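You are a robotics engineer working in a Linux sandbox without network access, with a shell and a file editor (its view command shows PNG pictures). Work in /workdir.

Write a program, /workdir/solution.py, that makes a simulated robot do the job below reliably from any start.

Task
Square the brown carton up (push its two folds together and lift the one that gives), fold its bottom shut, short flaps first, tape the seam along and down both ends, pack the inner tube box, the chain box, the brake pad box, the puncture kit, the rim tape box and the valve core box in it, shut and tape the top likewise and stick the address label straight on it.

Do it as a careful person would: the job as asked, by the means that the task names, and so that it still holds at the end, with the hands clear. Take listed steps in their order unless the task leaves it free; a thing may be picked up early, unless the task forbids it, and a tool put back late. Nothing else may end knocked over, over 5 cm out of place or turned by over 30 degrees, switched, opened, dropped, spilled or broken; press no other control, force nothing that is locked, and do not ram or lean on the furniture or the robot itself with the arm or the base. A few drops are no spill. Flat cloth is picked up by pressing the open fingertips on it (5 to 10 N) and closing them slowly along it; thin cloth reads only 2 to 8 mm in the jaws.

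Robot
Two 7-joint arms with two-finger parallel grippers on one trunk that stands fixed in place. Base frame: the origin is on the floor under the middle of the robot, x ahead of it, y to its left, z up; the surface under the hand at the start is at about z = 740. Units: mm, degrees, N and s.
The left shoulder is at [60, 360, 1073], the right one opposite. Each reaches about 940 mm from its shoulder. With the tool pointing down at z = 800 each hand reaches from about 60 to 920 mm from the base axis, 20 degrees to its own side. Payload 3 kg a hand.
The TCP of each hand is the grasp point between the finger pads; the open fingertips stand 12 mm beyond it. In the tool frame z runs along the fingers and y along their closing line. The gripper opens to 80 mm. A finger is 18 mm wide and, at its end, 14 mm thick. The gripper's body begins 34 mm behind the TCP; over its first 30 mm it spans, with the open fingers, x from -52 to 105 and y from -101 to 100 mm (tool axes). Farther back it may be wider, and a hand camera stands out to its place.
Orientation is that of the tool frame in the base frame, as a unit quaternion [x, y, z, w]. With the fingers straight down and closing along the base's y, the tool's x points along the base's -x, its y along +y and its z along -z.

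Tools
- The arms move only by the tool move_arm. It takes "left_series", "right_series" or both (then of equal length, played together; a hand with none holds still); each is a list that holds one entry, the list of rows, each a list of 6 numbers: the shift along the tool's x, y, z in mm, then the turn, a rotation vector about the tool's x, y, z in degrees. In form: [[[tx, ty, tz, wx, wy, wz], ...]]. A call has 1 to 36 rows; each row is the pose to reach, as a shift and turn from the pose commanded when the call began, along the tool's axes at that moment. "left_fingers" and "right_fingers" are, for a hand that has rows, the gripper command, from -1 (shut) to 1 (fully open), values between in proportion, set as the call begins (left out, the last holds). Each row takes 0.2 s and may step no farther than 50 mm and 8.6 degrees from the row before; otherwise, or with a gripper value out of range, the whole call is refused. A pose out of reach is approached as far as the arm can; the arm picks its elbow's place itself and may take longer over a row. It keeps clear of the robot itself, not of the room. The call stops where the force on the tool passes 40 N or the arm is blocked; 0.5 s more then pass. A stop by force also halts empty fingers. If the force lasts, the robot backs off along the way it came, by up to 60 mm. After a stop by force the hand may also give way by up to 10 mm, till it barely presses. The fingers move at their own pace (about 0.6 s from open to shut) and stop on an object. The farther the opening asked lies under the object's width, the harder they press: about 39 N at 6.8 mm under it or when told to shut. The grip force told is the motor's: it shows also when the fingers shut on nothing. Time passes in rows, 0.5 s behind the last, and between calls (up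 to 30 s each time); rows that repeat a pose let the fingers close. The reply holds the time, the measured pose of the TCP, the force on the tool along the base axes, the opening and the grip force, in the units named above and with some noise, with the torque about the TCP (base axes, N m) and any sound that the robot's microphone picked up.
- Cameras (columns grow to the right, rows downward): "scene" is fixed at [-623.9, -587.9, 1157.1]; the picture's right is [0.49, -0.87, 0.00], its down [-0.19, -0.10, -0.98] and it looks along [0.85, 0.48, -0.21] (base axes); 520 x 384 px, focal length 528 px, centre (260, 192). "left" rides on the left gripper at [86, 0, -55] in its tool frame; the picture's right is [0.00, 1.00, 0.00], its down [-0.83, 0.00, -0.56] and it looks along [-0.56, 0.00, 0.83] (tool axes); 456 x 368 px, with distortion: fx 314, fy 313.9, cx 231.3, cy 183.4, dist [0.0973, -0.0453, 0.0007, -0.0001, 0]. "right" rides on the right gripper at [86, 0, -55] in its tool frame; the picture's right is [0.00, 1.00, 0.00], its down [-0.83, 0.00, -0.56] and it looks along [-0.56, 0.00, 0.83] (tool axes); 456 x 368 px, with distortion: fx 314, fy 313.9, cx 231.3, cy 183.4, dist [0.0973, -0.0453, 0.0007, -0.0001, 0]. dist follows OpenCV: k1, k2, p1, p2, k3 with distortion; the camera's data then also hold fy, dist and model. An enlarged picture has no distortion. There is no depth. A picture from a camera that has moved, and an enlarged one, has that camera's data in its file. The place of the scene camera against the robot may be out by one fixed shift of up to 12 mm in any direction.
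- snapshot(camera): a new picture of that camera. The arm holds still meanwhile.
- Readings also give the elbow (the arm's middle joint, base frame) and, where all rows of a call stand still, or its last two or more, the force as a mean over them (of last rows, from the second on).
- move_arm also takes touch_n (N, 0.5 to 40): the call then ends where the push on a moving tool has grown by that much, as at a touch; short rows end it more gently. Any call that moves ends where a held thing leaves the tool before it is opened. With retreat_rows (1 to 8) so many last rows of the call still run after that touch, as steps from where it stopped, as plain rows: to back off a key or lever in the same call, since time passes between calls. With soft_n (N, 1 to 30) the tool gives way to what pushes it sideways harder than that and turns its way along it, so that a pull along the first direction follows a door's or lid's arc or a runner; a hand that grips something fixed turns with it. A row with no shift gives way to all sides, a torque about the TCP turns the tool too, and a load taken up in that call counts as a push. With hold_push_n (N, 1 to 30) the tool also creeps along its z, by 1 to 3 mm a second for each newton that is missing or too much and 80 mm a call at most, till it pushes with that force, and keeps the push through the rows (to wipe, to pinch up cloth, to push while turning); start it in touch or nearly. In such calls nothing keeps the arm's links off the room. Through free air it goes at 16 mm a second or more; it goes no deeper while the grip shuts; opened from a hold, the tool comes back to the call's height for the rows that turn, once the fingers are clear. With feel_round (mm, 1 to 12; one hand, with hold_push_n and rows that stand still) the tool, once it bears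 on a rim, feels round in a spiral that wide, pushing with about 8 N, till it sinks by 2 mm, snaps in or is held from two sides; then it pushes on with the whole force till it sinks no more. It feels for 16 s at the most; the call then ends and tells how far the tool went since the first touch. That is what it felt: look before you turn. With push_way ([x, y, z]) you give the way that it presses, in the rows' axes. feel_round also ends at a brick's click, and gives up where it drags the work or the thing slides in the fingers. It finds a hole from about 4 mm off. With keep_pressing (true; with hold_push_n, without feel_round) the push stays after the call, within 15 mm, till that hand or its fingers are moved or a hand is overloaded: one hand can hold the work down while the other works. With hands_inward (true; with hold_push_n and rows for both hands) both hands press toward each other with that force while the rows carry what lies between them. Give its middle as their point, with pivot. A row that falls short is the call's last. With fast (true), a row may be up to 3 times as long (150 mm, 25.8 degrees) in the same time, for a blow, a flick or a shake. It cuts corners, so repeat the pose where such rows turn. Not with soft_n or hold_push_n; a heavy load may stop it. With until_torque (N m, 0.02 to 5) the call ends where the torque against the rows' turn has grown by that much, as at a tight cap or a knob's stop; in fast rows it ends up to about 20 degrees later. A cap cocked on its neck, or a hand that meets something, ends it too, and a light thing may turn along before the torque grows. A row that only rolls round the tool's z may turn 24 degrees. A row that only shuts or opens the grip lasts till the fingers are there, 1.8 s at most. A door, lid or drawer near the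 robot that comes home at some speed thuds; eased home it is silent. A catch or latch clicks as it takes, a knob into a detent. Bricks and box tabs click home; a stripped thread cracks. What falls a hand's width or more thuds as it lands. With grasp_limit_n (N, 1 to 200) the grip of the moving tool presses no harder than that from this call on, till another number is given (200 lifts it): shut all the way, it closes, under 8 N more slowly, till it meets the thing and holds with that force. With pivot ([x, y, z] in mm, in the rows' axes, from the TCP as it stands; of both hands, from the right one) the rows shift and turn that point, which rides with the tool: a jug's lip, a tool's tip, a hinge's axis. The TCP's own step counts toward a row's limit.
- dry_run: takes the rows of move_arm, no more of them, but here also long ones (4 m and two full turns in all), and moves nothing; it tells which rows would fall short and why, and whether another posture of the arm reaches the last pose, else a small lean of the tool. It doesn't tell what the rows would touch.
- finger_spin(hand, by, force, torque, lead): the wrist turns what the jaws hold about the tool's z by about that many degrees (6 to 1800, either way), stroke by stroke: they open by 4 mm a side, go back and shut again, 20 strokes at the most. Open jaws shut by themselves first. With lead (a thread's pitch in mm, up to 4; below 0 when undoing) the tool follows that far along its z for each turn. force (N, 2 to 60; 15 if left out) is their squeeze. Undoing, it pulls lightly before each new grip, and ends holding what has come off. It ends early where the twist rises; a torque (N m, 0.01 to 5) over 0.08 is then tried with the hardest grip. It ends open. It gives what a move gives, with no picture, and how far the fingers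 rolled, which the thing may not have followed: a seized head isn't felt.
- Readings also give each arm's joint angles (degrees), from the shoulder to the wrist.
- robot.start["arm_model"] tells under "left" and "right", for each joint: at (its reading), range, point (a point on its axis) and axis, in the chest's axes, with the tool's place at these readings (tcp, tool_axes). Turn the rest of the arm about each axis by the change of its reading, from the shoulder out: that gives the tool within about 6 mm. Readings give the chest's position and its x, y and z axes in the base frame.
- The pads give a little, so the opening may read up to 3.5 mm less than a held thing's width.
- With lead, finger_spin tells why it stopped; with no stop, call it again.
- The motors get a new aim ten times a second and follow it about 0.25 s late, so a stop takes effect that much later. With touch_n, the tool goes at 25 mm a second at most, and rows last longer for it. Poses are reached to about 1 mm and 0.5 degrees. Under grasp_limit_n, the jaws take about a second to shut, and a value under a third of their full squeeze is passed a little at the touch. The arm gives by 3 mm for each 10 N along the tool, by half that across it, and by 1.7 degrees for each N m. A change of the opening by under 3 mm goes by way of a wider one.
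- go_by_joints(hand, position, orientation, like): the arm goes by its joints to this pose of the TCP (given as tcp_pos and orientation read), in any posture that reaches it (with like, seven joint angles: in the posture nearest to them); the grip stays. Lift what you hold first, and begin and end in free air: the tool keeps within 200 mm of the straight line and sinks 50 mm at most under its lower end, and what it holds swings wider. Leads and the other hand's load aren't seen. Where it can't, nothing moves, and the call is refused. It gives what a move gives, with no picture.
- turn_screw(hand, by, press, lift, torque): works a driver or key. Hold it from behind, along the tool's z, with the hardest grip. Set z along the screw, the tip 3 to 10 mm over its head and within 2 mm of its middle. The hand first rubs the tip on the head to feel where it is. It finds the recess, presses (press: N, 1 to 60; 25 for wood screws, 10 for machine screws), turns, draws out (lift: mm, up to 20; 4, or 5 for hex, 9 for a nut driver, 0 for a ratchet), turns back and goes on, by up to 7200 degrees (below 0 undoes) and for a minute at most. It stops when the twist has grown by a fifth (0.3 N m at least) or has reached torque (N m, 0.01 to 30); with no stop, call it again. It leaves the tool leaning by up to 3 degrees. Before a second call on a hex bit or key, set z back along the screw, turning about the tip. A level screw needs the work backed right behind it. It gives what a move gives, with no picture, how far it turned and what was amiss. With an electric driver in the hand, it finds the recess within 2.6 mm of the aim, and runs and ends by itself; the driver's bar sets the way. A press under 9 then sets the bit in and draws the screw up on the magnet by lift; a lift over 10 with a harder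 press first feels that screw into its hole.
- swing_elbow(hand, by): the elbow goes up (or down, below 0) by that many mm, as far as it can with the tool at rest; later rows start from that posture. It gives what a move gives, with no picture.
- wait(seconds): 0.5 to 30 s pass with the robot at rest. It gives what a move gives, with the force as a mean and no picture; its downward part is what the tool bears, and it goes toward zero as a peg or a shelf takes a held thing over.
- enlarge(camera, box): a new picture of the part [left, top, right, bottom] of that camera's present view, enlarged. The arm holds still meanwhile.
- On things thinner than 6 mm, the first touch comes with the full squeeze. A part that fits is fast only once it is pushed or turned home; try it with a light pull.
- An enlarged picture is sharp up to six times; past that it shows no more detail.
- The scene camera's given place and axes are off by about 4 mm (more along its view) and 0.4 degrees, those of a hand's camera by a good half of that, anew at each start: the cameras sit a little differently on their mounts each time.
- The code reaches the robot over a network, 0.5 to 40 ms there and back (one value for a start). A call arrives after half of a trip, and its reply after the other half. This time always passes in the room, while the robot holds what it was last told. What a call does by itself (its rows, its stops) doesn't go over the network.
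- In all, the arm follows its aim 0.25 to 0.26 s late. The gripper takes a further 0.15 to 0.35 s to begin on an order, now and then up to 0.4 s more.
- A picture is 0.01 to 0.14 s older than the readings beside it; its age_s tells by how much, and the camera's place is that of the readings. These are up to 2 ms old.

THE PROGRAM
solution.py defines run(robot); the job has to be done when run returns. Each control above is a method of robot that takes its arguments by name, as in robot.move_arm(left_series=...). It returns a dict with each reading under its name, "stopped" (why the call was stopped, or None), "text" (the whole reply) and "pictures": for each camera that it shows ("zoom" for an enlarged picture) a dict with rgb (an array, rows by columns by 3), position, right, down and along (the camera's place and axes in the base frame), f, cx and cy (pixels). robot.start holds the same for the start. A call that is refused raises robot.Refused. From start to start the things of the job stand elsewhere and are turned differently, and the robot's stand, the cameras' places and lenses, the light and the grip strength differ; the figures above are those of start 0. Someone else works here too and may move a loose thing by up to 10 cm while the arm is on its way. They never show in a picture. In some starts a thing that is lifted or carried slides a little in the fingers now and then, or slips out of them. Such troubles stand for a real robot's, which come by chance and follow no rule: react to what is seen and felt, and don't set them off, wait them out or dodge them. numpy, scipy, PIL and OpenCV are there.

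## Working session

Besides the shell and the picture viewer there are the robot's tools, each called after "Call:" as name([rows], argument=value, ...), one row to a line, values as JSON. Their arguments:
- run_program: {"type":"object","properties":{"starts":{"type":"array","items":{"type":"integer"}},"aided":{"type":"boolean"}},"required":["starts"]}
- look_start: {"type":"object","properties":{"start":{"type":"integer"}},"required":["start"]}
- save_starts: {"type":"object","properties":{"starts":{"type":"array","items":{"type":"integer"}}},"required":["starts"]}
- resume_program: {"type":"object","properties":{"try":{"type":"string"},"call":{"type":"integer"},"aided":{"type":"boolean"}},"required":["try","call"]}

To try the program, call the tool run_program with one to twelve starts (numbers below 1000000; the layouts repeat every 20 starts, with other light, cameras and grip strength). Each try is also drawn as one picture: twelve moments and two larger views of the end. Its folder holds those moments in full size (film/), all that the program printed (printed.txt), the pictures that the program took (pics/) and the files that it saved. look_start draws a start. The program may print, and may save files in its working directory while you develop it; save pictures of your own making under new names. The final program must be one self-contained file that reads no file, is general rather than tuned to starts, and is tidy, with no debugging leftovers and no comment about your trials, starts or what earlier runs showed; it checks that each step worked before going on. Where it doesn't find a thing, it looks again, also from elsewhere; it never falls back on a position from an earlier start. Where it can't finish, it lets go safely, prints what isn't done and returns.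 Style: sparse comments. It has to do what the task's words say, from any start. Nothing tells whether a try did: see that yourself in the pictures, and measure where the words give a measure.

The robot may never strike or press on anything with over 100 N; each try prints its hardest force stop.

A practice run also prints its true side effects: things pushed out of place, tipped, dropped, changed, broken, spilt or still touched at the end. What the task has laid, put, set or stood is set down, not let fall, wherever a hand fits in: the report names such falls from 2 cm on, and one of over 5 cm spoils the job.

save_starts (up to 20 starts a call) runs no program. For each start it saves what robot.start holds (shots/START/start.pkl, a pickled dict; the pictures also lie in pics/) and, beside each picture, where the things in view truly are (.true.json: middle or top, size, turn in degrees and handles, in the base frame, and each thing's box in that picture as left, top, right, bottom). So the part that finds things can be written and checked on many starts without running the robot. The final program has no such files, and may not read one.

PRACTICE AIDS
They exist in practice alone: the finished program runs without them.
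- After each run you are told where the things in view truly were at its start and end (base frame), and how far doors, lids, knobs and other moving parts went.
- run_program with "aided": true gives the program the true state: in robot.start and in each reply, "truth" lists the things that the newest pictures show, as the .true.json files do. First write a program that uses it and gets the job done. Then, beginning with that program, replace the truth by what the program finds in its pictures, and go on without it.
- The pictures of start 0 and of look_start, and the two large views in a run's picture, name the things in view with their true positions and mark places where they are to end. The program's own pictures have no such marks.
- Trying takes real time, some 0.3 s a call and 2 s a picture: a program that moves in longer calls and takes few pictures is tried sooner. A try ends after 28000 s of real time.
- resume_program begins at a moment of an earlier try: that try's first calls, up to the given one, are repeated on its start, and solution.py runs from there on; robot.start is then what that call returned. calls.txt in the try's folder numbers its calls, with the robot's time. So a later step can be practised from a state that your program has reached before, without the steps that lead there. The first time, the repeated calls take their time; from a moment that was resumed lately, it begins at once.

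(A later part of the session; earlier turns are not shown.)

Call:
run_program(starts=[3,7,10,11], aided=true)

```text
start 3: the program ran to its end; ended at 121 s after 73 calls; force stops 5, the hardest at 40 N; side effects: none; picture: runs/064_start3/film.png
truly, at the start (base frame, mm): brown carton middle [477.0, 198.0, 742.0], turned -87.0 degrees; inner tube box middle [482.0, 362.0, 761.0], turned 4.0 degrees; brown carton inside top [432.0, 196.0, 818.0], turned -87.0 degrees; chain box middle [464.0, 495.0, 754.0], turned 89.0 degrees; brake pad box middle [741.0, 302.0, 755.0], turned -36.0 degrees; puncture kit middle [718.0, 463.0, 751.0], turned 20.0 degrees; rim tape box middle [586.0, 462.0, 752.0], turned 34.0 degrees; valve core box middle [612.0, 377.0, 752.0], turned 158.0 degrees; address label middle [470.0, -314.0, 815.0], turned -80.0 degrees; brown carton back top flap middle [572.0, 52.0, 751.0], turned to 0.0 degrees (shut 90.0, open 0.0); red tape gun middle [586.0, -135.0, 769.0], turned -10.0 degrees; brown carton right top flap middle [570.0, 17.0, 744.0], turned to -0.0 degrees (shut 90.0, open 0.0); brown carton back wall middle [484.0, 48.0, 751.0], turned to 178.0 degrees (shut 90.0, open 0.0); sprocket spacer middle [653.0, 605.0, 755.0], turned -90.0 degrees; brown carton right bottom flap middle [401.0, 9.0, 744.0], turned to -0.0 degrees (shut 90.0, open 0.0); brown carton back bottom flap middle [395.0, 44.0, 751.0], turned to 0.0 degrees (shut 90.0, open 0.0)
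truly, at the end (base frame, mm): inner tube box middle [482.0, 362.0, 761.0], turned 4.0 degrees; chain box middle [464.0, 495.0, 754.0], turned 89.0 degrees; brake pad box middle [741.0, 302.0, 755.0], turned -36.0 degrees; puncture kit middle [718.0, 463.0, 751.0], turned 20.0 degrees; rim tape box middle [586.0, 462.0, 752.0], turned 34.0 degrees; valve core box middle [612.0, 377.0, 752.0], turned 158.0 degrees; address label middle [470.0, -314.0, 815.0], turned -80.0 degrees; brown carton back wall middle [492.0, 7.0, 888.0], turned to 108.3 degrees (shut 90.0, open 0.0); brown carton back bottom flap middle [403.0, 3.0, 888.0], turned to 0.2 degrees (shut 90.0, open 0.0); brown carton back top flap middle [581.0, 12.0, 888.0], turned to 0.0 degrees (shut 90.0, open 0.0); brown carton right wall middle [497.0, -81.0, 814.0], turned to 71.7 degrees (shut 90.0, open 0.0); brown carton left wall middle [485.0, 142.0, 816.0], turned to 71.7 degrees (shut 90.0, open 0.0); brown carton right bottom flap middle [412.0, -85.0, 814.0], turned to 0.0 degrees (shut 90.0, open 0.0); brown carton right top flap middle [582.0, -76.0, 814.0], turned to -0.0 degrees (shut 90.0, open 0.0); brown carton left top flap middle [570.0, 147.0, 816.0], turned to 0.0 degrees (shut 90.0, open 0.0); brown carton left bottom flap middle [400.0, 138.0, 816.0], turned to 0.0 degrees (shut 90.0, open 0.0)
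truly, parts that move: brown carton back top flap turns from 90 (shut) to 0 (open) degrees: 0 at the start, 0 to 0 on the way, 0 at the end; brown carton right top flap turns from 90 (shut) to 0 (open) degrees: -0 at the start, -0 to -0 on the way, -0 at the end; brown carton back wall turns from 90 (shut) to 0 (open) degrees: 178 at the start, 47.7 to 178 on the way, 108.3 at the end; brown carton right bottom flap turns from 90 (shut) to 0 (open) degrees: -0 at the start, -0 to -0 on the way, 0 at the end; brown carton back bottom flap turns from 90 (shut) to 0 (open) degrees: 0 at the start, 0 to 0.2 on the way, 0.2 at the end; brown carton left bottom flap turns from 90 (shut) to 0 (open) degrees: 0 at the start, 0 to 0 on the way, 0 at the end; brown carton left wall turns from 90 (shut) to 0 (open) degrees: 2 at the start, 2 to 132.3 on the way, 71.7 at the end; brown carton front bottom flap turns from 90 (shut) to 0 (open) degrees: 0 at the start, 0 to 0.4 on the way, 0.4 at the end
stand it bottom up: stopped in row 4 (right hand): the force on the tool passed its limit at 40 N (the readings are from after the stop); the commanded pose is now the measured one
stand it bottom up: stopped in row 4 (right hand): the force on the tool passed its limit at 40 N (the readings are from after the stop); the commanded pose is now the measured one
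stand it bottom up: stopped in row 4 (right hand): the force on the tool passed its limit at 40 N (the readings are from after the stop); the commanded pose is now the measured one
stand it bottom up: stopped in row 4 (right hand): the force on the tool passed its limit at 40 N (the readings are from after the stop); the commanded pose is now the measured one
stand it bottom up: stopped in row 4 (right hand): the force on the tool passed its limit at 40 N (the readings are from after the stop); the commanded pose is now the measured one

start 7: the program ran to its end; ended at 734 s after 444 calls; force stops 0; side effects: none; picture: runs/064_start7/film.png
truly, at the start (base frame, mm): brown carton middle [523.0, 50.0, 742.0], turned -90.0 degrees; inner tube box middle [421.0, 241.0, 761.0], turned -175.0 degrees; brown carton inside top [478.0, 50.0, 818.0], turned -90.0 degrees; chain box middle [464.0, 352.0, 754.0], turned -82.0 degrees; brake pad box middle [733.0, 84.0, 755.0], turned -125.0 degrees; puncture kit middle [541.0, 359.0, 751.0], turned 92.0 degrees; rim tape box middle [610.0, 285.0, 752.0], turned 105.0 degrees; valve core box middle [765.0, 272.0, 752.0], turned 12.0 degrees; address label middle [523.0, -460.0, 815.0], turned -90.0 degrees; brown carton back wall middle [523.0, -100.0, 751.0], turned to 178.0 degrees (shut 90.0, open 0.0); brown carton back top flap middle [612.0, -100.0, 751.0], turned to 0.0 degrees (shut 90.0, open 0.0); brown carton back bottom flap middle [434.0, -100.0, 751.0], turned to 0.0 degrees (shut 90.0, open 0.0); brown carton left wall middle [523.0, 85.0, 748.0], turned to 2.0 degrees (shut 90.0, open 0.0); brown carton front top flap middle [612.0, 50.0, 742.0], turned to 0.0 degrees (shut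 90.0, open 0.0); brown carton front bottom flap middle [434.0, 50.0, 742.0], turned to 0.0 degrees (shut 90.0, open 0.0); brown carton left top flap middle [608.0, 85.0, 748.0], turned to 0.0 degrees (shut 90.0, open 0.0)
truly, at the end (base frame, mm): brown carton middle [532.0, 25.0, 792.0], turned -155.0 degrees; address label middle [514.0, 66.0, 845.0], turned -65.0 degrees; brown carton front top flap middle [516.0, 60.0, 843.0], turned to 90.2 degrees (shut 90.0, open 0.0); brown carton back top flap middle [484.0, 130.0, 843.0], turned to 90.2 degrees (shut 90.0, open 0.0); brown carton left top flap middle [567.0, 126.0, 839.0], turned to 89.9 degrees (shut 90.0, open 0.0); brown carton right top flap middle [433.0, 64.0, 839.0], turned to 89.9 degrees (shut 90.0, open 0.0); brown carton back wall middle [468.0, 165.0, 792.0], turned to 90.1 degrees (shut 90.0, open 0.0); brown carton right wall middle [399.0, 49.0, 792.0], turned to 89.9 degrees (shut 90.0, open 0.0); brown carton left wall middle [602.0, 142.0, 792.0], turned to 89.9 degrees (shut 90.0, open 0.0); brown carton back bottom flap middle [484.0, 130.0, 742.0], turned to 90.0 degrees (shut 90.0, open 0.0); red tape gun middle [550.0, -322.0, 769.0], turned -10.0 degrees; sprocket spacer middle [653.0, 455.0, 755.0], turned -90.0 degrees
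truly, parts that move: brown carton back wall turns from 90 (shut) to 0 (open) degrees: 178 at the start, 46 to 178 on the way, 90.1 at the end; brown carton back top flap turns from 90 (shut) to 0 (open) degrees: 0 at the start, -119.1 to 90.3 on the way, 90.2 at the end; brown carton back bottom flap turns from 90 (shut) to 0 (open) degrees: 0 at the start, 0 to 90.1 on the way, 90 at the end; brown carton left wall turns from 90 (shut) to 0 (open) degrees: 2 at the start, 2 to 134 on the way, 89.9 at the end; brown carton front top flap turns from 90 (shut) to 0 (open) degrees: 0 at the start, -117.4 to 90.3 on the way, 90.2 at the end; brown carton front bottom flap turns from 90 (shut) to 0 (open) degrees: 0 at the start, 0 to 90.2 on the way, 90 at the end; brown carton left top flap turns from 90 (shut) to 0 (open) degrees: 0 at the start, -121.1 to 133.1 on the way, 89.9 at the end; brown carton right bottom flap turns from 90 (shut) to 0 (open) degrees: -0 at the start, -0 to 165.4 on the way, 89.7 at the end

start 10: the program ran to its end; ended at 485 s after 302 calls; force stops 0; side effects: none; picture: runs/064_start10/film.png
truly, at the start (base frame, mm): brown carton middle [517.0, 92.0, 742.0], turned -87.0 degrees; inner tube box middle [454.0, 287.0, 761.0], turned 22.0 degrees; brown carton inside top [473.0, 89.0, 818.0], turned -87.0 degrees; chain box middle [464.0, 405.0, 754.0], turned 116.0 degrees; brake pad box middle [618.0, 280.0, 755.0], turned -121.0 degrees; puncture kit middle [743.0, 306.0, 751.0], turned 57.0 degrees; rim tape box middle [691.0, 190.0, 752.0], turned -67.0 degrees; valve core box middle [562.0, 428.0, 752.0], turned 51.0 degrees; address label middle [471.0, -412.0, 815.0], turned -84.0 degrees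; brown carton back wall middle [526.0, -58.0, 751.0], turned to 178.0 degrees (shut 90.0, open 0.0); brown carton back bottom flap middle [437.0, -63.0, 751.0], turned to 0.0 degrees (shut 90.0, open 0.0); brown carton back top flap middle [614.0, -53.0, 751.0], turned to 0.0 degrees (shut 90.0, open 0.0); brown carton front bottom flap middle [429.0, 87.0, 742.0], turned to 0.0 degrees (shut 90.0, open 0.0); sprocket spacer middle [653.0, 505.0, 755.0], turned -90.0 degrees; brown carton left bottom flap middle [431.0, 122.0, 748.0], turned to 0.0 degrees (shut 90.0, open 0.0); brown carton left wall middle [515.0, 127.0, 748.0], turned to 2.0 degrees (shut 90.0, open 0.0)
truly, at the end (base frame, mm): brown carton middle [493.0, 56.0, 866.0], turned -127.0 degrees; inner tube box middle [454.0, 287.0, 761.0], turned 22.0 degrees; chain box middle [464.0, 405.0, 754.0], turned 116.0 degrees; brake pad box middle [618.0, 280.0, 755.0], turned -121.0 degrees; puncture kit middle [743.0, 306.0, 751.0], turned 57.0 degrees; rim tape box middle [691.0, 190.0, 752.0], turned -67.0 degrees; valve core box middle [562.0, 428.0, 752.0], turned 51.0 degrees; address label middle [471.0, -412.0, 815.0], turned -84.0 degrees; brown carton front bottom flap middle [517.0, 37.0, 940.0], turned to 53.3 degrees (shut 90.0, open 0.0); brown carton back bottom flap middle [589.0, -21.0, 940.0], turned to 53.3 degrees (shut 90.0, open 0.0); brown carton left bottom flap middle [597.0, 67.0, 914.0], turned to 88.4 degrees (shut 90.0, open 0.0); brown carton right bottom flap middle [510.0, -51.0, 914.0], turned to 88.4 degrees (shut 90.0, open 0.0); brown carton left wall middle [620.0, 97.0, 866.0], turned to 88.3 degrees (shut 90.0, open 0.0); brown carton right wall middle [486.0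, -81.0, 866.0], turned to 88.3 degrees (shut 90.0, open 0.0); brown carton back wall middle [613.0, -40.0, 866.0], turned to 91.7 degrees (shut 90.0, open 0.0); brown carton left top flap middle [620.0, 97.0, 782.0], turned to 0.0 degrees (shut 90.0, open 0.0)
truly, parts that move: brown carton back wall turns from 90 (shut) to 0 (open) degrees: 178 at the start, 45 to 178 on the way, 91.7 at the end; brown carton back bottom flap turns from 90 (shut) to 0 (open) degrees: 0 at the start, 0 to 90.3 on the way, 53.3 at the end; brown carton back top flap turns from 90 (shut) to 0 (open) degrees: 0 at the start, 0 to 4.1 on the way, 0.2 at the end; brown carton front bottom flap turns from 90 (shut) to 0 (open) degrees: 0 at the start, 0 to 90.3 on the way, 53.3 at the end; brown carton left bottom flap turns from 90 (shut) to 0 (open) degrees: 0 at the start, 0 to 165.2 on the way, 88.4 at the end; brown carton left wall turns from 90 (shut) to 0 (open) degrees: 2 at the start, 2 to 135 on the way, 88.3 at the end; brown carton right bottom flap turns from 90 (shut) to 0 (open) degrees: -0 at the start, -0 to 165 on the way, 88.4 at the end; brown carton left top flap turns from 90 (shut) to 0 (open) degrees: 0 at the start, 0 to 0 on the way, 0 at the end
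tape the bottom: the tape does not run along the seam and down both ends
tape the bottom: the right hand fell short of a pose
tape the bottom: the right hand fell short of a pose
tape the bottom: the right hand fell short of a pose
tape the bottom: the right hand fell short of a pose

start 11: the program ran to its end; ended at 759 s after 469 calls; force stops 1, the hardest at 40 N; side effects: none; picture: runs/064_start11/film.png
truly, at the start (base frame, mm): brown carton middle [532.0, 92.0, 742.0], turned -85.0 degrees; inner tube box middle [473.0, 281.0, 761.0], turned -176.0 degrees; brown carton inside top [488.0, 87.0, 818.0], turned -85.0 degrees; chain box middle [505.0, 400.0, 754.0], turned -157.0 degrees; brake pad box middle [812.0, 355.0, 755.0], turned 7.0 degrees; puncture kit middle [708.0, 306.0, 751.0], turned 72.0 degrees; rim tape box middle [617.0, 312.0, 752.0], turned 52.0 degrees; valve core box middle [719.0, 131.0, 752.0], turned 26.0 degrees; address label middle [559.0, -399.0, 815.0], turned -88.0 degrees; brown carton back bottom flap middle [458.0, -66.0, 751.0], turned to 0.0 degrees (shut 90.0, open 0.0); brown carton back wall middle [547.0, -58.0, 751.0], turned to 178.0 degrees (shut 90.0, open 0.0); brown carton right bottom flap middle [466.0, -101.0, 744.0], turned to -0.0 degrees (shut 90.0, open 0.0); brown carton right wall middle [550.0, -93.0, 744.0], turned to 2.0 degrees (shut 90.0, open 0.0); brown carton back top flap middle [635.0, -49.0, 751.0], turned to 0.0 degrees (shut 90.0, open 0.0); brown carton front bottom flap middle [444.0, 83.0, 742.0], turned to 0.0 degrees (shut 90.0, open 0.0); brown carton left bottom flap middle [445.0, 118.0, 748.0], turned to 0.0 degrees (shut 90.0, open 0.0)
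truly, at the end (base frame, mm): brown carton middle [571.0, -24.0, 792.0], turned -164.0 degrees; address label middle [567.0, 18.0, 845.0], turned -75.0 degrees; brown carton back top flap middle [534.0, 85.0, 843.0], turned to 90.1 degrees (shut 90.0, open 0.0); brown carton front top flap middle [560.0, 12.0, 843.0], turned to 90.1 degrees (shut 90.0, open 0.0); brown carton left top flap middle [618.0, 67.0, 839.0], turned to 89.8 degrees (shut 90.0, open 0.0); brown carton right top flap middle [476.0, 30.0, 839.0], turned to 89.8 degrees (shut 90.0, open 0.0); brown carton back wall middle [524.0, 122.0, 792.0], turned to 92.3 degrees (shut 90.0, open 0.0); brown carton left wall middle [655.0, 79.0, 792.0], turned to 87.7 degrees (shut 90.0, open 0.0); brown carton right wall middle [439.0, 19.0, 792.0], turned to 87.7 degrees (shut 90.0, open 0.0); red tape gun middle [634.0, -268.0, 769.0], turned -5.0 degrees; label feeder middle [585.0, -399.0, 777.0], turned -88.0 degrees
truly, parts that move: brown carton back bottom flap turns from 90 (shut) to 0 (open) degrees: 0 at the start, 0 to 90.2 on the way, 90 at the end; brown carton back wall turns from 90 (shut) to 0 (open) degrees: 178 at the start, 45.9 to 178 on the way, 92.3 at the end; brown carton right bottom flap turns from 90 (shut) to 0 (open) degrees: -0 at the start, -0 to 163.9 on the way, 89.7 at the end; brown carton right wall turns from 90 (shut) to 0 (open) degrees: 2 at the start, 2 to 134.1 on the way, 87.7 at the end; brown carton back top flap turns from 90 (shut) to 0 (open) degrees: 0 at the start, -118.3 to 90.3 on the way, 90.1 at the end; brown carton front bottom flap turns from 90 (shut) to 0 (open) degrees: 0 at the start, 0 to 90.3 on the way, 90 at the end; brown carton left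 bottom flap turns from 90 (shut) to 0 (open) degrees: 0 at the start, 0 to 165 on the way, 89.7 at the end; brown carton left wall turns from 90 (shut) to 0 (open) degrees: 2 at the start, 2 to 134.1 on the way, 87.7 at the end
pack the brake pad box: stopped in row 1 (left hand): the force on the tool passed its limit at 40 N (the readings are from after the stop); the commanded pose is now the measured one
```

```bash
cd /workdir; ls; wc -l src/*; cat dev/s.sh dev/l.sh dev/r.sh
```

```text
dev
pics
runs
shots
solution.py
src
start0
tmp
  141 src/a_geom.py
  280 src/b_arm.py
  218 src/c_vision.py
  193 src/d_things.py
  169 src/e_poses.py
  627 src/f_job.py
   12 src/z_run.py
 1640 total
#!/bin/bash
# s.sh RUNPREFIX : troubles of each start
for d in /workdir/runs/$1_start*; do echo "-- $(basename $d): $(grep '^==' $d/log.txt | tail -1)"; grep -E "PRINT|FAILED|DONE|DRY|SOUND|None|TEXT|  G " $d/log.txt | grep -v snap | sed 's/  */ /g' | cut -c1-${2:-230} | head -${3:-24}; done
#!/bin/bash
# l.sh RUN FROM TO : log between steps, short
sed -n "/^== $2 /,/^== ${3:-99} /p" /workdir/runs/$1/log.txt | grep -v "^  choose" | sed 's/  */ /g; s/\[ /[/g; s/np.float64//g' | cut -c1-${4:-190}
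#!/bin/bash
# r.sh RUN [width] : roller steps in short
grep -E '^  R |PRINT|tape_contrast|  G ' /workdir/runs/$1/log.txt | awk '{ if ($1=="R") {printf "%s %s %s %s%s%s|", $3,$4,$5,$6,($7=="g22"?"":" "$7),($8?" "$8:"")} else print "\n"$0}' | sed 's/ n[0-9]* F/ /g; s/ t0 / /g; s/ t56 / /g' | grep -v '^$' | cut -c1-${2:-1700}
```

```bash
cd /workdir; cat src/f_job.py
```

```text
# ---------------------------------------------------------------- the job

SURVEY = (((440, 330), (440, -300)), ((680, 330), (680, -300)), ((680, 20), None), ((440, 20), None))
SPLAYED, SHUT = -66, 64
FOOT = wire(block((-113.5, 113.5), (-78.5, 78.5), (10,)), 14)


def place_of(pose):
    return vec(*pose[0][:2], bearing(pose[1][:, 0]))


def box_solid(p):
    return solid(spot(*p[:3]), (-p[3] / 2, p[3] / 2), (-p[4] / 2, p[4] / 2), (0, p[5]))


def feeder_solid(label):
    return solid(spot(*label), (-57, 85), (-60, 60), (0, 75))


class Job:
    """What is known about the bench, and the steps. Each step looks before it acts and may be run again."""

    def __init__(self, robot):
        self.bot = Robot(robot)
        self.flat = self.tube = self.carton = self.gun = self.label = self.leaflet = self.edge = None
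        self.rim, self.flaps = RIM_BOTTOM_UP, vec(0, 0, 0, 0)
        self.goods, self.fallen = {}, set()
        self.gun_home = self.handle = None
        self.clamped, self.held = False, {}  # held: by hand, the pose and opening with which its load is put back

    # ---- looking

    def scan(self, offset=(0, 0)):
        views = []
        for targets in SURVEY:
            poses = {hand: camera_pose(vec(*np.add(xy, offset), TABLE), -X, 14 + (xy[0] - 440) / 22, 495)
                     for hand, xy in zip(HANDS, targets) if xy}
            self.bot.travel(**poses, gaps=80)
            views += [self.bot.look(hand) for hand in poses]
        return views

    def seek(self, what, finder, *sources):
        """What the finder makes of the first set of views in which it finds the thing."""
        for source in sources:
            found = finder(source())
            if found is not None:
                return found
        raise Failed(f'the {what} is not to be seen')

    def look_around(self, pose, height, turn=0, distance=430):
        """Pictures from both hands, one on each side of something of that height."""
        poses = [camera_pose(up(pose, height / 2)[0], side * heading(90 + turn), 36, distance) for side in (1, -1)]
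        self.bot.travel(*poses, gaps=80)
        for hand in HANDS:
            self.bot.unwind(hand)
        return [self.bot.look(hand) for hand in HANDS]

    def around(self, pose, height):
        return [functools.partial(self.look_around, pose, height, *case) for case in ((0, 430), (-25, 480), (20, 480))]

    def see_carton(self):
        p = self.seek('carton', lambda views: find_carton(views, self.rim, place_of(self.carton), self.flaps),
                      *self.around(self.carton, self.rim + 40))
        self.carton, self.shear, self.flaps = spot(*p[:3]), p[3], p[4:]

    def is_free(self, p, name):
        """Whether a box could stand at p, given the other things on the bench."""
        return (p[0] > self.edge - 20 and np.linalg.norm(p[:2] - self.flat[0][:2]) < 620
                and clearance(vec(*p[:2], TABLE + 10)[None], self.solids(name, carton=True)) > 4)

    def close_in(self, what, hand, place, finder, grasp, height, gap):
        """Hovers over a loose thing until it is seen where it was expected, and returns its place."""
        def hover(dz, opening):
            pose = grasp(place)
            over = up(pose, dz)
            while clearance(hand_points(over, opening), self.solids(what, carton=True)) < 0:
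                over = up(over, 40)
            self.bot.travel(**{hand: over}, gaps=opening, then={hand: [pose]})
            return [self.bot.look(hand)]
        for _ in range(4):
            before, place = place, self.seek(what, lambda views: finder(views, place),
                                             lambda: hover(height, gap), lambda: hover(300, 80), self.scan)
            if np.linalg.norm(place[:2] - before[:2]) < 15:
                return place
        raise Failed(f'the {what} is not seen twice in one place')

    def survey(self):
        scans = [functools.cache(functools.partial(self.scan, offset)) for offset in ((0, 0), (-70, 90), (60, -70))]
        self.edge = find_edge(scans[0]())
        self.flat = spot(*self.seek('flat carton', find_flat, *scans))
        self.gun = self.seek('tape gun', find_gun, *scans)
        self.label = self.seek('address label', find_label, *scans)
        self.leaflet = find_leaflet(scans[0](), self.flat[0][:2] + (290, -40))
        self.goods = {}
        for name in sorted(GOODS, key=lambda name: (GOODS[name][1] is None, -GOODS[name][0][0])):
            self.goods[name] = self.seek(name, lambda views: find_box(views, name, lambda p: self.is_free(p, name)), *scans)

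    # ---- planning

    def solids(self, but=None, carton=False):
        """The things that stand on the bench."""
        gun = spot(*self.gun, GUN_Z)
        found = [box_solid(p) for name, p in self.goods.items() if name != but]
        found.append(feeder_solid(self.label))
        if but != 'tape gun':
            found += [solid(gun, (-295, -163), (19, 41), (-30, 13)), solid(gun, (-70, 14), (-14, 22), (-30, 28)),
                      solid(gun, (-175, -60), (15, 75), (-30, -26)), solid(gun, (-105, -105), (57, 57), (-30, 28), 52.5)]
        if self.leaflet is not None:
            found.append(solid(mul(spot(*self.leaflet), (0 * Z, rot(Y, 36))), (0, 200), (-230, 230), (0, 330)))
        if carton and self.carton is None:
            found.append(solid(self.flat, (-127, 127), (-260, 110), (0, 20)))
        elif carton:
            found.append(solid(self.carton, (-114, 114), (-79, 79), (0, self.rim)))
            for (kind, side), a in zip(FLAPS, self.flaps):
                hinge, out, along, face = flap_frame(kind, side, self.rim, a)
                half = 108 if kind == 'long' else 73
                flap = mul(self.carton, (hinge, np.column_stack([np.cross(along, face), along, face])))
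                found.append(solid(flap, (-half, half), (0, 76), (0, 4)))
        return found

    def plan(self, now, yaws, work, more=lambda place: 0):
        """A free place for the standing carton, near `now`, at which the hands can reach the poses of `work`."""
        solids = self.solids()
        places = [spot(x, y, yaw) for x in np.arange(max(self.edge + 60, 380), 640, 24) for y in range(-120, 201, 24) for yaw in yaws]
        places = [(0.01 * np.linalg.norm(place[0] - now[0]) + crowding(apply(place, FOOT), solids, 20)
                   + max(0, self.edge + 5 - apply(place, FOOT)[:, 0].min()) / 6 + more(place), place) for place in places]
        places = sorted(places, key=lambda pair: pair[0])[:300]
        strain = sum(self.bot.arm[hand].strain([mul(place, pose) for _, place in places for pose in poses])
                     .reshape(len(places), -1).max(1) for hand, poses in zip(HANDS, work))
        points = np.vstack([hand_points(pose, 80) for poses in work for pose in poses])
        options = [(cost + extra, place) for (cost, place), extra in zip(places, strain)]
        return choose(options, lambda place: [crowding(apply(place, points), solids)])[1]

    def station(self):
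        """The place at which the long flaps are folded and the seam is taped."""
        rim = self.rim
        work = joined(both(on_end, (-20, rim - 27, 15)), both(on_long, (rim, min(self.flaps[2:]), 0, 30), (rim, 90)),
                      [[on_seam(rim, 0), beside_seam(rim, 0)],
                       [taping(rim, *case) for case in ((150, 30, 0), (140, -52, 0), (-127, -60, 56), (-160, 83, 20))]])
        hand = hand_points(self.gun_grasp(self.gun), 55)
        gun = apply(mul(taping(rim, 145, -52, 0), inv(GUN_GRIP)), np.vstack([disc(0, 0, 15, (-28, 28)), disc(-105, 57, 53, (-28, 28))]))
        solids = self.solids()

        def more(place):
            return (crowding(hand, [solid(place, (-114, 114), (-79, 79), (0, rim + 60))], 20) + crowding(apply(place, gun), solids)
                    + abs(bearing(place[1][:, 0]) - 36) / 8)
        return self.plan(self.carton, range(18, 55, 6), work, more)

    # ---- taking and leaving things

    def clamp(self, carton, grip, later, hands=HANDS, gap=80, want=11):
        """Takes the carton between both hands with grip(side, press), and returns their poses in its frame."""
        def at(press):
            return dict(zip(hands, carried(both(grip, (press,)), carton)))
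        self.bot.travel(**{hand: poses[0] for hand, poses in at(-18).items()}, gaps=gap,
                        then=dict(zip(hands, carried(both(grip, (2,)), carton, *later))))
        across, press = unit(grip(1, 0)[0] - grip(-1, 0)[0]) @ carton[1].T, 2
        while press < 16:
            self.bot.move(**at(press), step=8, hold=2)
            force = (self.bot.force(hands[0]) - self.bot.force(hands[1])) @ across / 2
            if force > want:
                self.clamped = True
                return both(grip, (press,))
            press += (want + 2.5 - force) / 3.2
        raise Failed('the hands do not get hold of the carton')

    def set_down(self, place, held, clear, hands=HANDS):
        self.bot.move(**dict(zip(hands, carried(held, up(place, 7)))), step=20)
        self.bot.move(**dict(zip(hands, carried(held, place))), step=3, hold=1)
        self.clamped = False
        self.bot.move(**dict(zip(hands, carried(clear, place))), step=7)

    def carry(self, goal):
        def grip(side, press):
            return on_end(side, press, self.rim - 27, 15)
        way = [between(self.carton, goal, k) for k in np.linspace(0, 1, 8)]
        lift = 7 if clearance(np.vstack([apply(place, FOOT) for place in way]), self.solids()) > 8 else 68
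        held = self.clamp(self.carton, grip, [up(way[4], lift), goal])
        self.bot.move(*carried(held, *(up(place, lift) for place in way)), step=20)
        self.carton = goal
        self.set_down(goal, held, both(grip, (-20,)))

    def sweep(self, pose, cases, **options):
        self.bot.move(*carried(both(pose, *cases), self.carton), **options)

    def start_at(self, pose, first, last, gap):
        begins, ends = zip(*carried(both(pose, first, last), self.carton))
        self.bot.travel(*begins, gaps=gap, then={hand: [end] for hand, end in zip(HANDS, ends)})

    def pick(self, what, hand, grasp, width, opening):
        bot = self.bot
        bot.travel(**{hand: up(grasp, 45)}, gaps=opening)
        bot.move(**{hand: grasp}, step=12)
        bot.move(gaps={hand: 0}, hold=5)
        if abs(bot.gap(hand) - width) > 4.5:
            bot.move(gaps={hand: opening}, hold=3)
            raise Failed(f'the {what} is not in the hand')
        self.held[hand] = grasp, opening

    def put(self, hand, pose, opening, leeway=np.inf, touch_n=3.5):
        """Lowers what the hand holds until it touches, and leaves it there."""
        bot = self.bot
        bot.travel(**{hand: up(pose, 28)}, then={hand: [pose]})
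        bot.move(**{hand: up(pose, -10)}, step=4, touch_n=touch_n)
        if bot.pose(hand)[0][2] - pose[0][2] > leeway:
            raise Failed('something is in the way')
        bot.move(gaps={hand: opening}, hold=3)
        del self.held[hand]
        bot.move(**{hand: up(bot.aim[hand], 110)}, step=30)

    def let_go(self):
        """Sets down what the hands hold and draws them back from the work."""
        bot = self.bot
        for hand in HANDS:
            bot.settle(hand)
        if self.clamped:
            self.clamped = False
            bot.move(*(up(bot.aim[hand], -200) for hand in HANDS), step=5, touch_n=6)
            apart = 22 * unit(bot.aim['left'][0] - bot.aim['right'][0])
            bot.move(shift(bot.aim['left'], apart), shift(bot.aim['right'], -apart), step=8)
        back = [shift(pose, -20 * pose[1][:, 2] * (hand not in self.held)) for hand, pose in bot.aim.items()]
        levels = bot.above + 40, bot.above + (200 if 'right' in self.held else 40)
        for hand, pose, z in zip(HANDS[::-1], back[::-1], levels[::-1]):
            with contextlib.suppress(Short):
                bot.move(**{hand: [pose, at_height(pose, max(pose[0][2], z))]}, step=20)
        if 'left' in self.held:
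            self.put('left', *self.held['left'])
        if 'right' in self.held:
            self.put_gun_back()

    # ---- the steps

    def hands_at(self, carton):
        """The hands that take the +y and the -y side of the flat or lying carton."""
        return HANDS if carton[1][1, 1] > -0.4 else HANDS[::-1]

    def plan_clamp(self, tube):
        """The cost and the rolls of the two hands for taking the lying carton by its ends."""
        solids, plans = self.solids(), []
        for hand, side in zip(self.hands_at(tube), (1, -1)):
            def troubles(roll):
                pose = mul(tube, on_tube(side, -18, (roll, roll)))
                yield crowding(hand_points(pose, 72), solids)
                yield self.bot.arm[hand].strain([pose])[0]
            plans.append(choose([(abs(roll + 35) / 6, roll) for roll in (-35, -25, -15, -45)], troubles))
        costs, rolls = zip(*plans)
        return sum(costs), rolls

    def square(self):
        """Pushes the two folds together, lifts the one that gives, and presses past square so that it stays."""
        if self.tube is not None:
            p = find_tube(self.look_around(self.tube, 157), place_of(self.tube))
            if p is not None and abs(p[3]) < 35:
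                self.tube, self.shear = spot(*p[:3]), p[3]
                return
            self.tube = None
        p = self.seek('flat carton', lambda views: find_flat(views, self.flat[0][:2]),
                      *self.around(mul(self.flat, (-75 * Y, np.eye(3))), 0), self.scan)
        self.flat = flat = spot(*p)
        bot, hands, solids = self.bot, self.hands_at(flat), self.solids()

        def crowded(touches):
            return [crowding(hand_points(mul(flat, on_fold(side, *touches, 2, 0, -110, -6)), gap), solids, 10) * weight
                    for side, gap, weight in ((1, 40, 0.1), (-1, 80, 0.4))]
        touches = choose([(abs(x + 10) / 30 + abs(twist) / 15, (x, twist))
                          for x in range(-42, 43, 12) for twist in range(-60, 61, 20)], crowded)[1]

        def cramped(slide):
            yield crowding(hand_points(mul(flat, on_fold(1, *touches, 92, 5, -110 - slide, -10)), 40), solids)
            yield self.plan_clamp(mul(flat, (-slide * Y, np.eye(3))))[0]
        slide = choose([(abs(slide - 90) / 30, slide) for slide in (70, 90, 110, 130, 150)], cramped)[1]
        opening, lowering = squaring(slide)

        def folds(*cases):
            return dict(zip(hands, carried(both(on_fold, *((*touches, *case) for case in cases)), flat)))
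        # Coming from over the carton, the fingers can't land on something that lies beside a fold.
        bot.travel(**{hand: poses[0] for hand, poses in folds((2, 0, -110, 12, 60)).items()},
                   gaps=dict(zip(hands, (40, 80))), then=folds(*opening[::7]))
        seen, share = fit([(v, v.card, flat_model) for v in map(bot.look, HANDS)], p, (15, 15, 10))
        if share < 0.3 or np.linalg.norm(seen[:2] - p[:2]) > 12:
            raise Failed('the flat carton has been moved')
< truncated lines 284-358 >
...       bot.move(left=arc(1, begin[0]), step=10, hold=2)
        # A crease that was bent outward before needs longer to set.
        self.sweep(on_long, [(rim, 90, -3.5)], hold=2 if rim == RIM_BOTTOM_UP else 30)
        self.sweep(on_long, [(rim, 70), (rim, 50), (rim, 30), (rim, 30, 20)], step=15)
        self.flaps[2:] = 42
        self.see_carton()
        if min(self.flaps[2:]) < 28:
            raise Failed('the long flaps do not stay in')

    def gun_grasp(self, p):
        """The hand on the gun's handle, rolled so far that its body clears the label feeder."""
        options = [(roll / 4, mul(spot(*p, GUN_Z), (GUN_GRIP[0], rot(X, -roll) @ DOWN))) for roll in (4, 8, 12, 16)]
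        return choose(options, lambda pose: [crowding(hand_points(pose, 55), [feeder_solid(self.label)], 6)])[1]

    def take_gun(self):
        bot = self.bot
        self.gun = self.close_in('tape gun', 'right', self.gun, find_gun, self.gun_grasp, 110, 50)
        if self.gun_home is None:
            self.gun_home = self.gun
        grasp = self.gun_grasp(self.gun)
        self.pick('tape gun', 'right', grasp, 22.5, 50)
        self.gun = self.gun_home
        self.held['right'] = self.gun_grasp(self.gun_home), 55
        self.handle = handle_edge(bot.look('right'), bot.pose('right'))
        # A jerk would make the heavy head droop between the fingers.
        bot.move(right=eased(grasp, up(grasp, 300), 18))

    def droop(self):
        """How far the gun has turned between the fingers since it was picked up."""
        edge = handle_edge(self.bot.look('right'), self.bot.pose('right'))
        return np.clip(np.degrees(np.arctan2(self.handle[2] - edge[2], edge[0])), -10, 22)

    def put_gun_back(self):
        bot = self.bot
        if self.gun_home is None:
            return
        bot.travel(left=camera_pose(up(self.carton, 100)[0], Y, 36, 430))
        if 'right' not in self.held and self.gun is not self.gun_home:
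            self.take_gun()
        if 'right' in self.held:
            place, opening = self.held['right']
            bot.move(right=eased(bot.aim['right'], up(place, 300), 18) + eased(up(place, 300), up(place, 28), 16))
            self.put('right', place, opening, touch_n=6)
        self.gun_home = None

    def hold_flaps(self):
        """Presses both long flaps flat with the left hand, closing the fingers so that they don't slide."""
        bot, begin = self.bot, np.clip(min(self.flaps[2:]) - 2, 34, 50)
        r = (35 + 3.5 * cos(begin)) / sin(begin)
        bot.travel(left=mul(self.carton, on_seam(self.rim, 80)), gaps=80)
        for a in (begin, 54, 65, 77, 90):
            dz = r * cos(a) + 3.5 * sin(a) - 3.5 - 1.5 * (a > begin)
            bot.move(left=mul(self.carton, on_seam(self.rim, dz)), gaps=2 * (75 - r * sin(a) + 3.5 * cos(a)))
        bot.move(left=mul(self.carton, on_seam(self.rim, -6)), step=3, hold=2)

    def lay_tape(self):
        """Rolls the tape up the far end, along the seam and down the near end, and cuts it there."""
        bot, rim, carton = self.bot, self.rim, self.carton
        bot.move(right=eased(bot.aim['right'], mul(carton, shift(taping(rim, 140, 63, 0), -100 * Y)), 20))
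        roller = Roller(bot, carton, rim, self.droop())
        roller.go(150, 30, 0, step=25)
        roller.go(142, -43, 0, step=25)
        roller.go(131, -43, 0)
        # The tape sticks from about 4 N on, and little more than that turns the handle in the fingers.
        roller.follow((0, 0), 0, 5, lambda x, z: roller.push[0] > 3.9)
        roller.follow((0, 0), 9, 4.5, lambda x, z: z > -9)
        roller.follow((0, 90), 4, 4.5, lambda x, z: x < 102)
        roller.follow((90, 90), 9, 8, lambda x, z: x < 80)
        if not roller.feeds:
            raise Failed('the tape does not stick')
        aside = vec(-40, 110, rim + 83), lean(heading(45), 20)
        bot.move(left=[up(bot.aim['left'], 60), mul(carton, aside), mul(carton, beside_seam(rim, 40))])
        bot.move(left=mul(carton, beside_seam(rim, -7)), gaps=50, step=8, hold=1)
        for x, tilt in ((40, 0), (0, 10), (-35, 25), (-65, 42), (-90, 56)):
            roller.advance(roller.at[0] - x, 8, tilt, step=8)
        roller.advance(5, 6)
        top = roller.at[1]
        roller.follow((90, 180), 5, 5, lambda x, z: z < top - 6)
        # The gun's head would hook on the rim of the wall, so it passes that with a gap.
        wall = roller.at[0]
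        for x, z in ((wall - 10, top - 12), (wall - 10, top - 32), (wall - 1, top - 32)):
            roller.go(x, z, 56, step=8)
        roller.normal = 180
        roller.follow((180, 180), 0, 6, lambda x, z: roller.push[0] < -4.6)
        roller.follow((180, 180), 8, 5.5, lambda x, z: z < top - 68)
        for tilt in range(48, 19, -4):
            roller.advance(0, 5, tilt, turn=2)
            if bot.heard('snap') or np.linalg.norm(roller.push) > 13:
                break
        roller.go(*roller.at - (25, 0), roller.tilt, step=5)
        roller.go(-165, 83, 20, step=15)
        bot.move(left=up(bot.aim['left'], 80))

    def tape(self):
        """Tapes the seam; a strip that turns out incomplete gets another one over it."""
        if min(self.flaps[2:]) < 33:
            self.fold_longs()
        if min(self.flaps[2:]) < SHUT or not self.is_taped():
            self.take_gun()
            self.hold_flaps()
            self.lay_tape()
            self.flaps[:] = 90
            self.put_gun_back()
            if not self.is_taped():
                raise Failed('the tape does not run along the seam and down both ends')
        self.put_gun_back()
        self.see_carton()
        if min(self.flaps[2:]) < SHUT:
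            raise Failed('the tape does not hold the flaps shut')

    def is_taped(self):
        views = self.look_around(self.carton, self.rim, place_of(self.carton)[2] - 78, 400)
        return tape_contrast(views, self.carton, self.rim) > 0.1

    def turn_over(self):
        """Turns the carton upright, and sets it down where the goods can be reached beside its open flaps."""
        rim, stay = RIM_UPRIGHT, (0 * Z, np.eye(3))
        if self.rim == rim:
            return

        def turning(k, press=-15):
            carton, tilt = flipping(stay, stay, k)
            return carried(both(on_end, (press, END_GRIP, tilt)), up(carton, {0: END_GRIP - 190, 1: -11 - END_GRIP}.get(k, 0)))
        self.carry(self.plan(self.carton, range(78, 103, 12), joined(both(on_end, (-20, self.rim - 27, 15)), turning(0), turning(0.5))))
        self.see_carton()
        work = joined(turning(1), both(in_flap, ('long', 115), ('short', 120)), both(on_short, (rim, SPLAYED, 0, 20), (rim, 135)),
                      [[box_release(name, size) for name, (size, _) in GOODS.items()][::2], []])
        goods = [box_solid(p) for p in self.goods.values()]
        spread = np.vstack([wire(block((-180, 180), (-73, 73), (10,)), 25), wire(block((-108, 108), (-148, 148), (10,)), 25)])
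        goal = self.plan(self.carton, range(66, 103, 12), work, lambda place: crowding(apply(place, spread), goods, 60) / 3)
        held = self.clamp(self.carton, lambda side, press: on_end(side, press, END_GRIP, 54), [])
        press = 113.5 - apply(held[0][0], (-9, 0, 12))[0]
        way = [carried(both(on_end, (press, END_GRIP, tilt)), carton)
               for carton, tilt in (flipping(self.carton, goal, k) for k in np.linspace(0, 1, 25))]
        self.bot.move(*joined(*way), turn=6)
        self.carton, self.rim, self.flaps, self.bot.above = goal, rim, vec(0, 0, 0, 0), TABLE + 205
        self.set_down(mul(goal, (178 * Z, rot(X, 180))), *(both(on_end, (p, END_GRIP, 116)) for p in (press, -25)))
        self.see_carton()

    def splay(self):
        """Bends the top flaps outward, out of the way of the hand."""
        for kind, end in (('long', 115), ('short', 120)):
            self.start_at(in_flap, (kind, 0, 12), (kind, end), 26)
            self.sweep(in_flap, [(kind, a) for a in (*range(0, end, 10), end)], step=12, hold=2)
            self.sweep(in_flap, [(kind, a) for a in range(end, 40, -15)], step=25)
        self.flaps[:] = SPLAYED
        self.see_carton()
        if max(self.flaps) > -45:
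            raise Failed('the top flaps do not stay open')

    def plan_grasp(self, name, p):
        size, solids, arm = p[3:], self.solids(name, carton=True), self.bot.arm['left']
        turns = (0, 90, 180, 270) if size[0] == size[1] else (90, 270)
        options = [(abs(roll) / 4, mul((vec(*p[:2], TABLE + size[2] / 2), rot(Z, p[2] + turn) @ rot(Y, roll)), box_grasp(name, size)))
                   for turn in turns for roll in (0, -8, 8, -15, 15)]
        strain = arm.strain([up(pose, dz) for _, pose in options for dz in (0, 70)]).reshape(-1, 2).max(1)
        twist = arm.split(mul(self.carton, box_release(name, size)))[2]
        return choose([(cost + more + abs(arm.split(pose)[2] - twist) / 200, pose) for (cost, pose), more in zip(options, strain)],
                      lambda pose: [crowding(np.vstack([hand_points(up(pose, dz), size[1] + 14) for dz in (0, 30, 60, 90)]), solids, 8)])[1]

    def pack(self, name):
        bot, fallen = self.bot, name in self.fallen
        if np.linalg.norm(bot.aim['right'][0] - PARKED['right'][0]) > 20:
            bot.travel(right=PARKED['right'])
        try:
            p = self.close_in(name, 'left', self.goods[name], lambda views, near: find_box(views, name, lambda q: self.is_free(q, name), near, fallen),
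                              functools.partial(self.plan_grasp, name), 150 if fallen else 45, min(80, self.goods[name][4] + 16))
        except Failed:
            # What slipped over the open carton and is nowhere on the bench has fallen into it.
            if not fallen or bot.reply['stopped'] or np.linalg.norm(self.goods[name][:2] - self.carton[0][:2]) > 190:
                raise
        else:
            self.goods[name] = p
            self.pick(name, 'left', self.plan_grasp(name, p), p[4] - 1, p[4] + 16)
            self.put('left', mul(self.carton, box_release(name, p[3:])), p[4] + 8, 45)
        del self.goods[name]

    def take_label(self):
        bot = self.bot

        def over_label(distance):
            bot.travel(right=camera_pose(vec(*self.label[:2], LABEL_Z), -X, 25, distance), gaps=80)
            return [bot.look('right')]
        self.label = self.seek('address label', lambda views: find_label(views, self.label), lambda: over_label(260), lambda: over_label(400))
        end = mul(spot(*self.label, LABEL_Z), (-57 * X, np.eye(3)))

        def peel(*cases):
            return [mul(end, on_label((x, 0, z))) for x, z in cases]
        bot.go('right', shift(peel((0, 93))[0], -20 * Y), LABEL_GRIP_SEED)
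        bot.move(right=peel((-8, 23), (-4, 3), (14, 3)), gaps=44, step=15)
        for x, z, gap in ((14, 3, 24), (16, 9, 14), (19, 17, 8), (27, 28, 7), (29, 31, 0)):
            bot.move(right=peel((x, z)), gaps=gap, hold=2)
        bot.move(right=peel((28, 43), (40, 73), (60, 113), (60, 220)), step=10)

    def stick_label(self):
        """Lays the label along the seam, its far end first, and presses it down all along."""
        bot, carton, top = self.bot, self.carton, RIM_UPRIGHT + 3.5

        def lay(*cases):
            return [mul(carton, on_label((x, -33, top + z), curl)) for x, z, curl in cases]

        def press(x, dz):
            return mul(carton, rest(lean(Y, 50), -19, 19, vec(x, -22, top + dz), Z))
        self.take_label()
        bot.travel(left=mul(carton, (vec(37, 150, 210), lean(Y, 50))), gaps=10)
        bot.move(right=lay((13, 170, 52), (13, 100, 52)), step=25)
        bot.move(right=lay((13, 87, 52), (-11, 68, 54), (-24, 44, 58), (-28, 31, 58)), step=5, hold=1)
        bot.move(left=[mul(carton, (vec(37, 80, 170), lean(Y, 50))), press(37, 15)])
        bot.move(left=press(37, -4), step=5, hold=1)
        bot.move(gaps={'right': 26}, hold=2)
        bot.move(right=shift(bot.aim['right'], carton[1] @ (-20, -60, 2)), step=4)
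        bot.move(left=press(37, 60), right=up(bot.aim['right'], 150))

    def rub_label(self):
        views = self.look_around(self.carton, self.rim)
        p = find_label(views, place_of(self.carton), TABLE + RIM_UPRIGHT + 3.5)
        if p is None:
            raise Failed('the label is not to be seen on the carton')
        label = spot(*p[:2], place_of(self.carton)[2], TABLE + RIM_UPRIGHT + 3.5)
        dabs = [mul(label, rest(lean(Y, 0), -19, 19, vec(x, 0, dz), Z)) for x in (36, 0, -36) for dz in (12, -4, -4, 12)]
        self.bot.travel(up(dabs[0], 30), PARKED['right'], gaps=10)
        for k in range(0, 12, 4):
            self.bot.move(left=dabs[k:k + 2], step=8, hold=1)
            self.bot.move(left=dabs[k + 3], step=8)
        self.see_carton()
        if abs(wrap(p[2] - place_of(self.carton)[2], 90)) > 8:
            raise Failed('the label is crooked')

    def recover(self, trouble):
        """Notes where a dropped thing has to be looked for, frees the hands and looks at the carton again."""
        if isinstance(trouble, Dropped):
            hand = 'left' if 'left hand' in str(trouble) else 'right'
            below = self.bot.pose(hand)
            if self.held.pop(hand, None) and hand == 'right':
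                self.gun = vec(*mul(below, inv(GUN_GRIP))[0][:2], self.gun[2])
            elif hand == 'left':
                name = next(name for name in GOODS if name in self.goods)
                self.goods[name][:2] = below[0][:2]
                self.fallen.add(name)
        self.let_go()
        if self.carton is not None:
            self.see_carton()
        elif self.tube is not None:
            with contextlib.suppress(Failed):
                self.see_tube()

    def attempt(self, name, step, tries=5):
        trouble = None
        for _ in range(tries):
            try:
                if trouble:
                    self.recover(trouble)
                return step()
            except Failed as new:
                trouble = new
                print(f'{name}: {trouble}')
        with contextlib.suppress(Failed):
            self.recover(trouble)
        raise trouble

    def steps(self):
        return [('find the things', self.survey), ('square the carton', self.square), ('stand it bottom up', self.stand_up),
                ('fold the short bottom flaps', self.fold_shorts), ('move it within reach of the tape gun', self.to_station),
                ('fold the long bottom flaps', self.fold_longs), ('tape the bottom', self.tape),
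                ('turn it upright', self.turn_over), ('open the top flaps', self.splay),
                *((f'pack the {name}', functools.partial(self.pack, name)) for name in GOODS),
                ('look at the carton', self.see_carton),
                ('fold the short top flaps', self.fold_shorts), ('move it within reach of the tape gun', self.to_station),
                ('fold the long top flaps', self.fold_longs), ('tape the top', self.tape),
                ('stick the label on', self.stick_label), ('press the label down', self.rub_label)]
```

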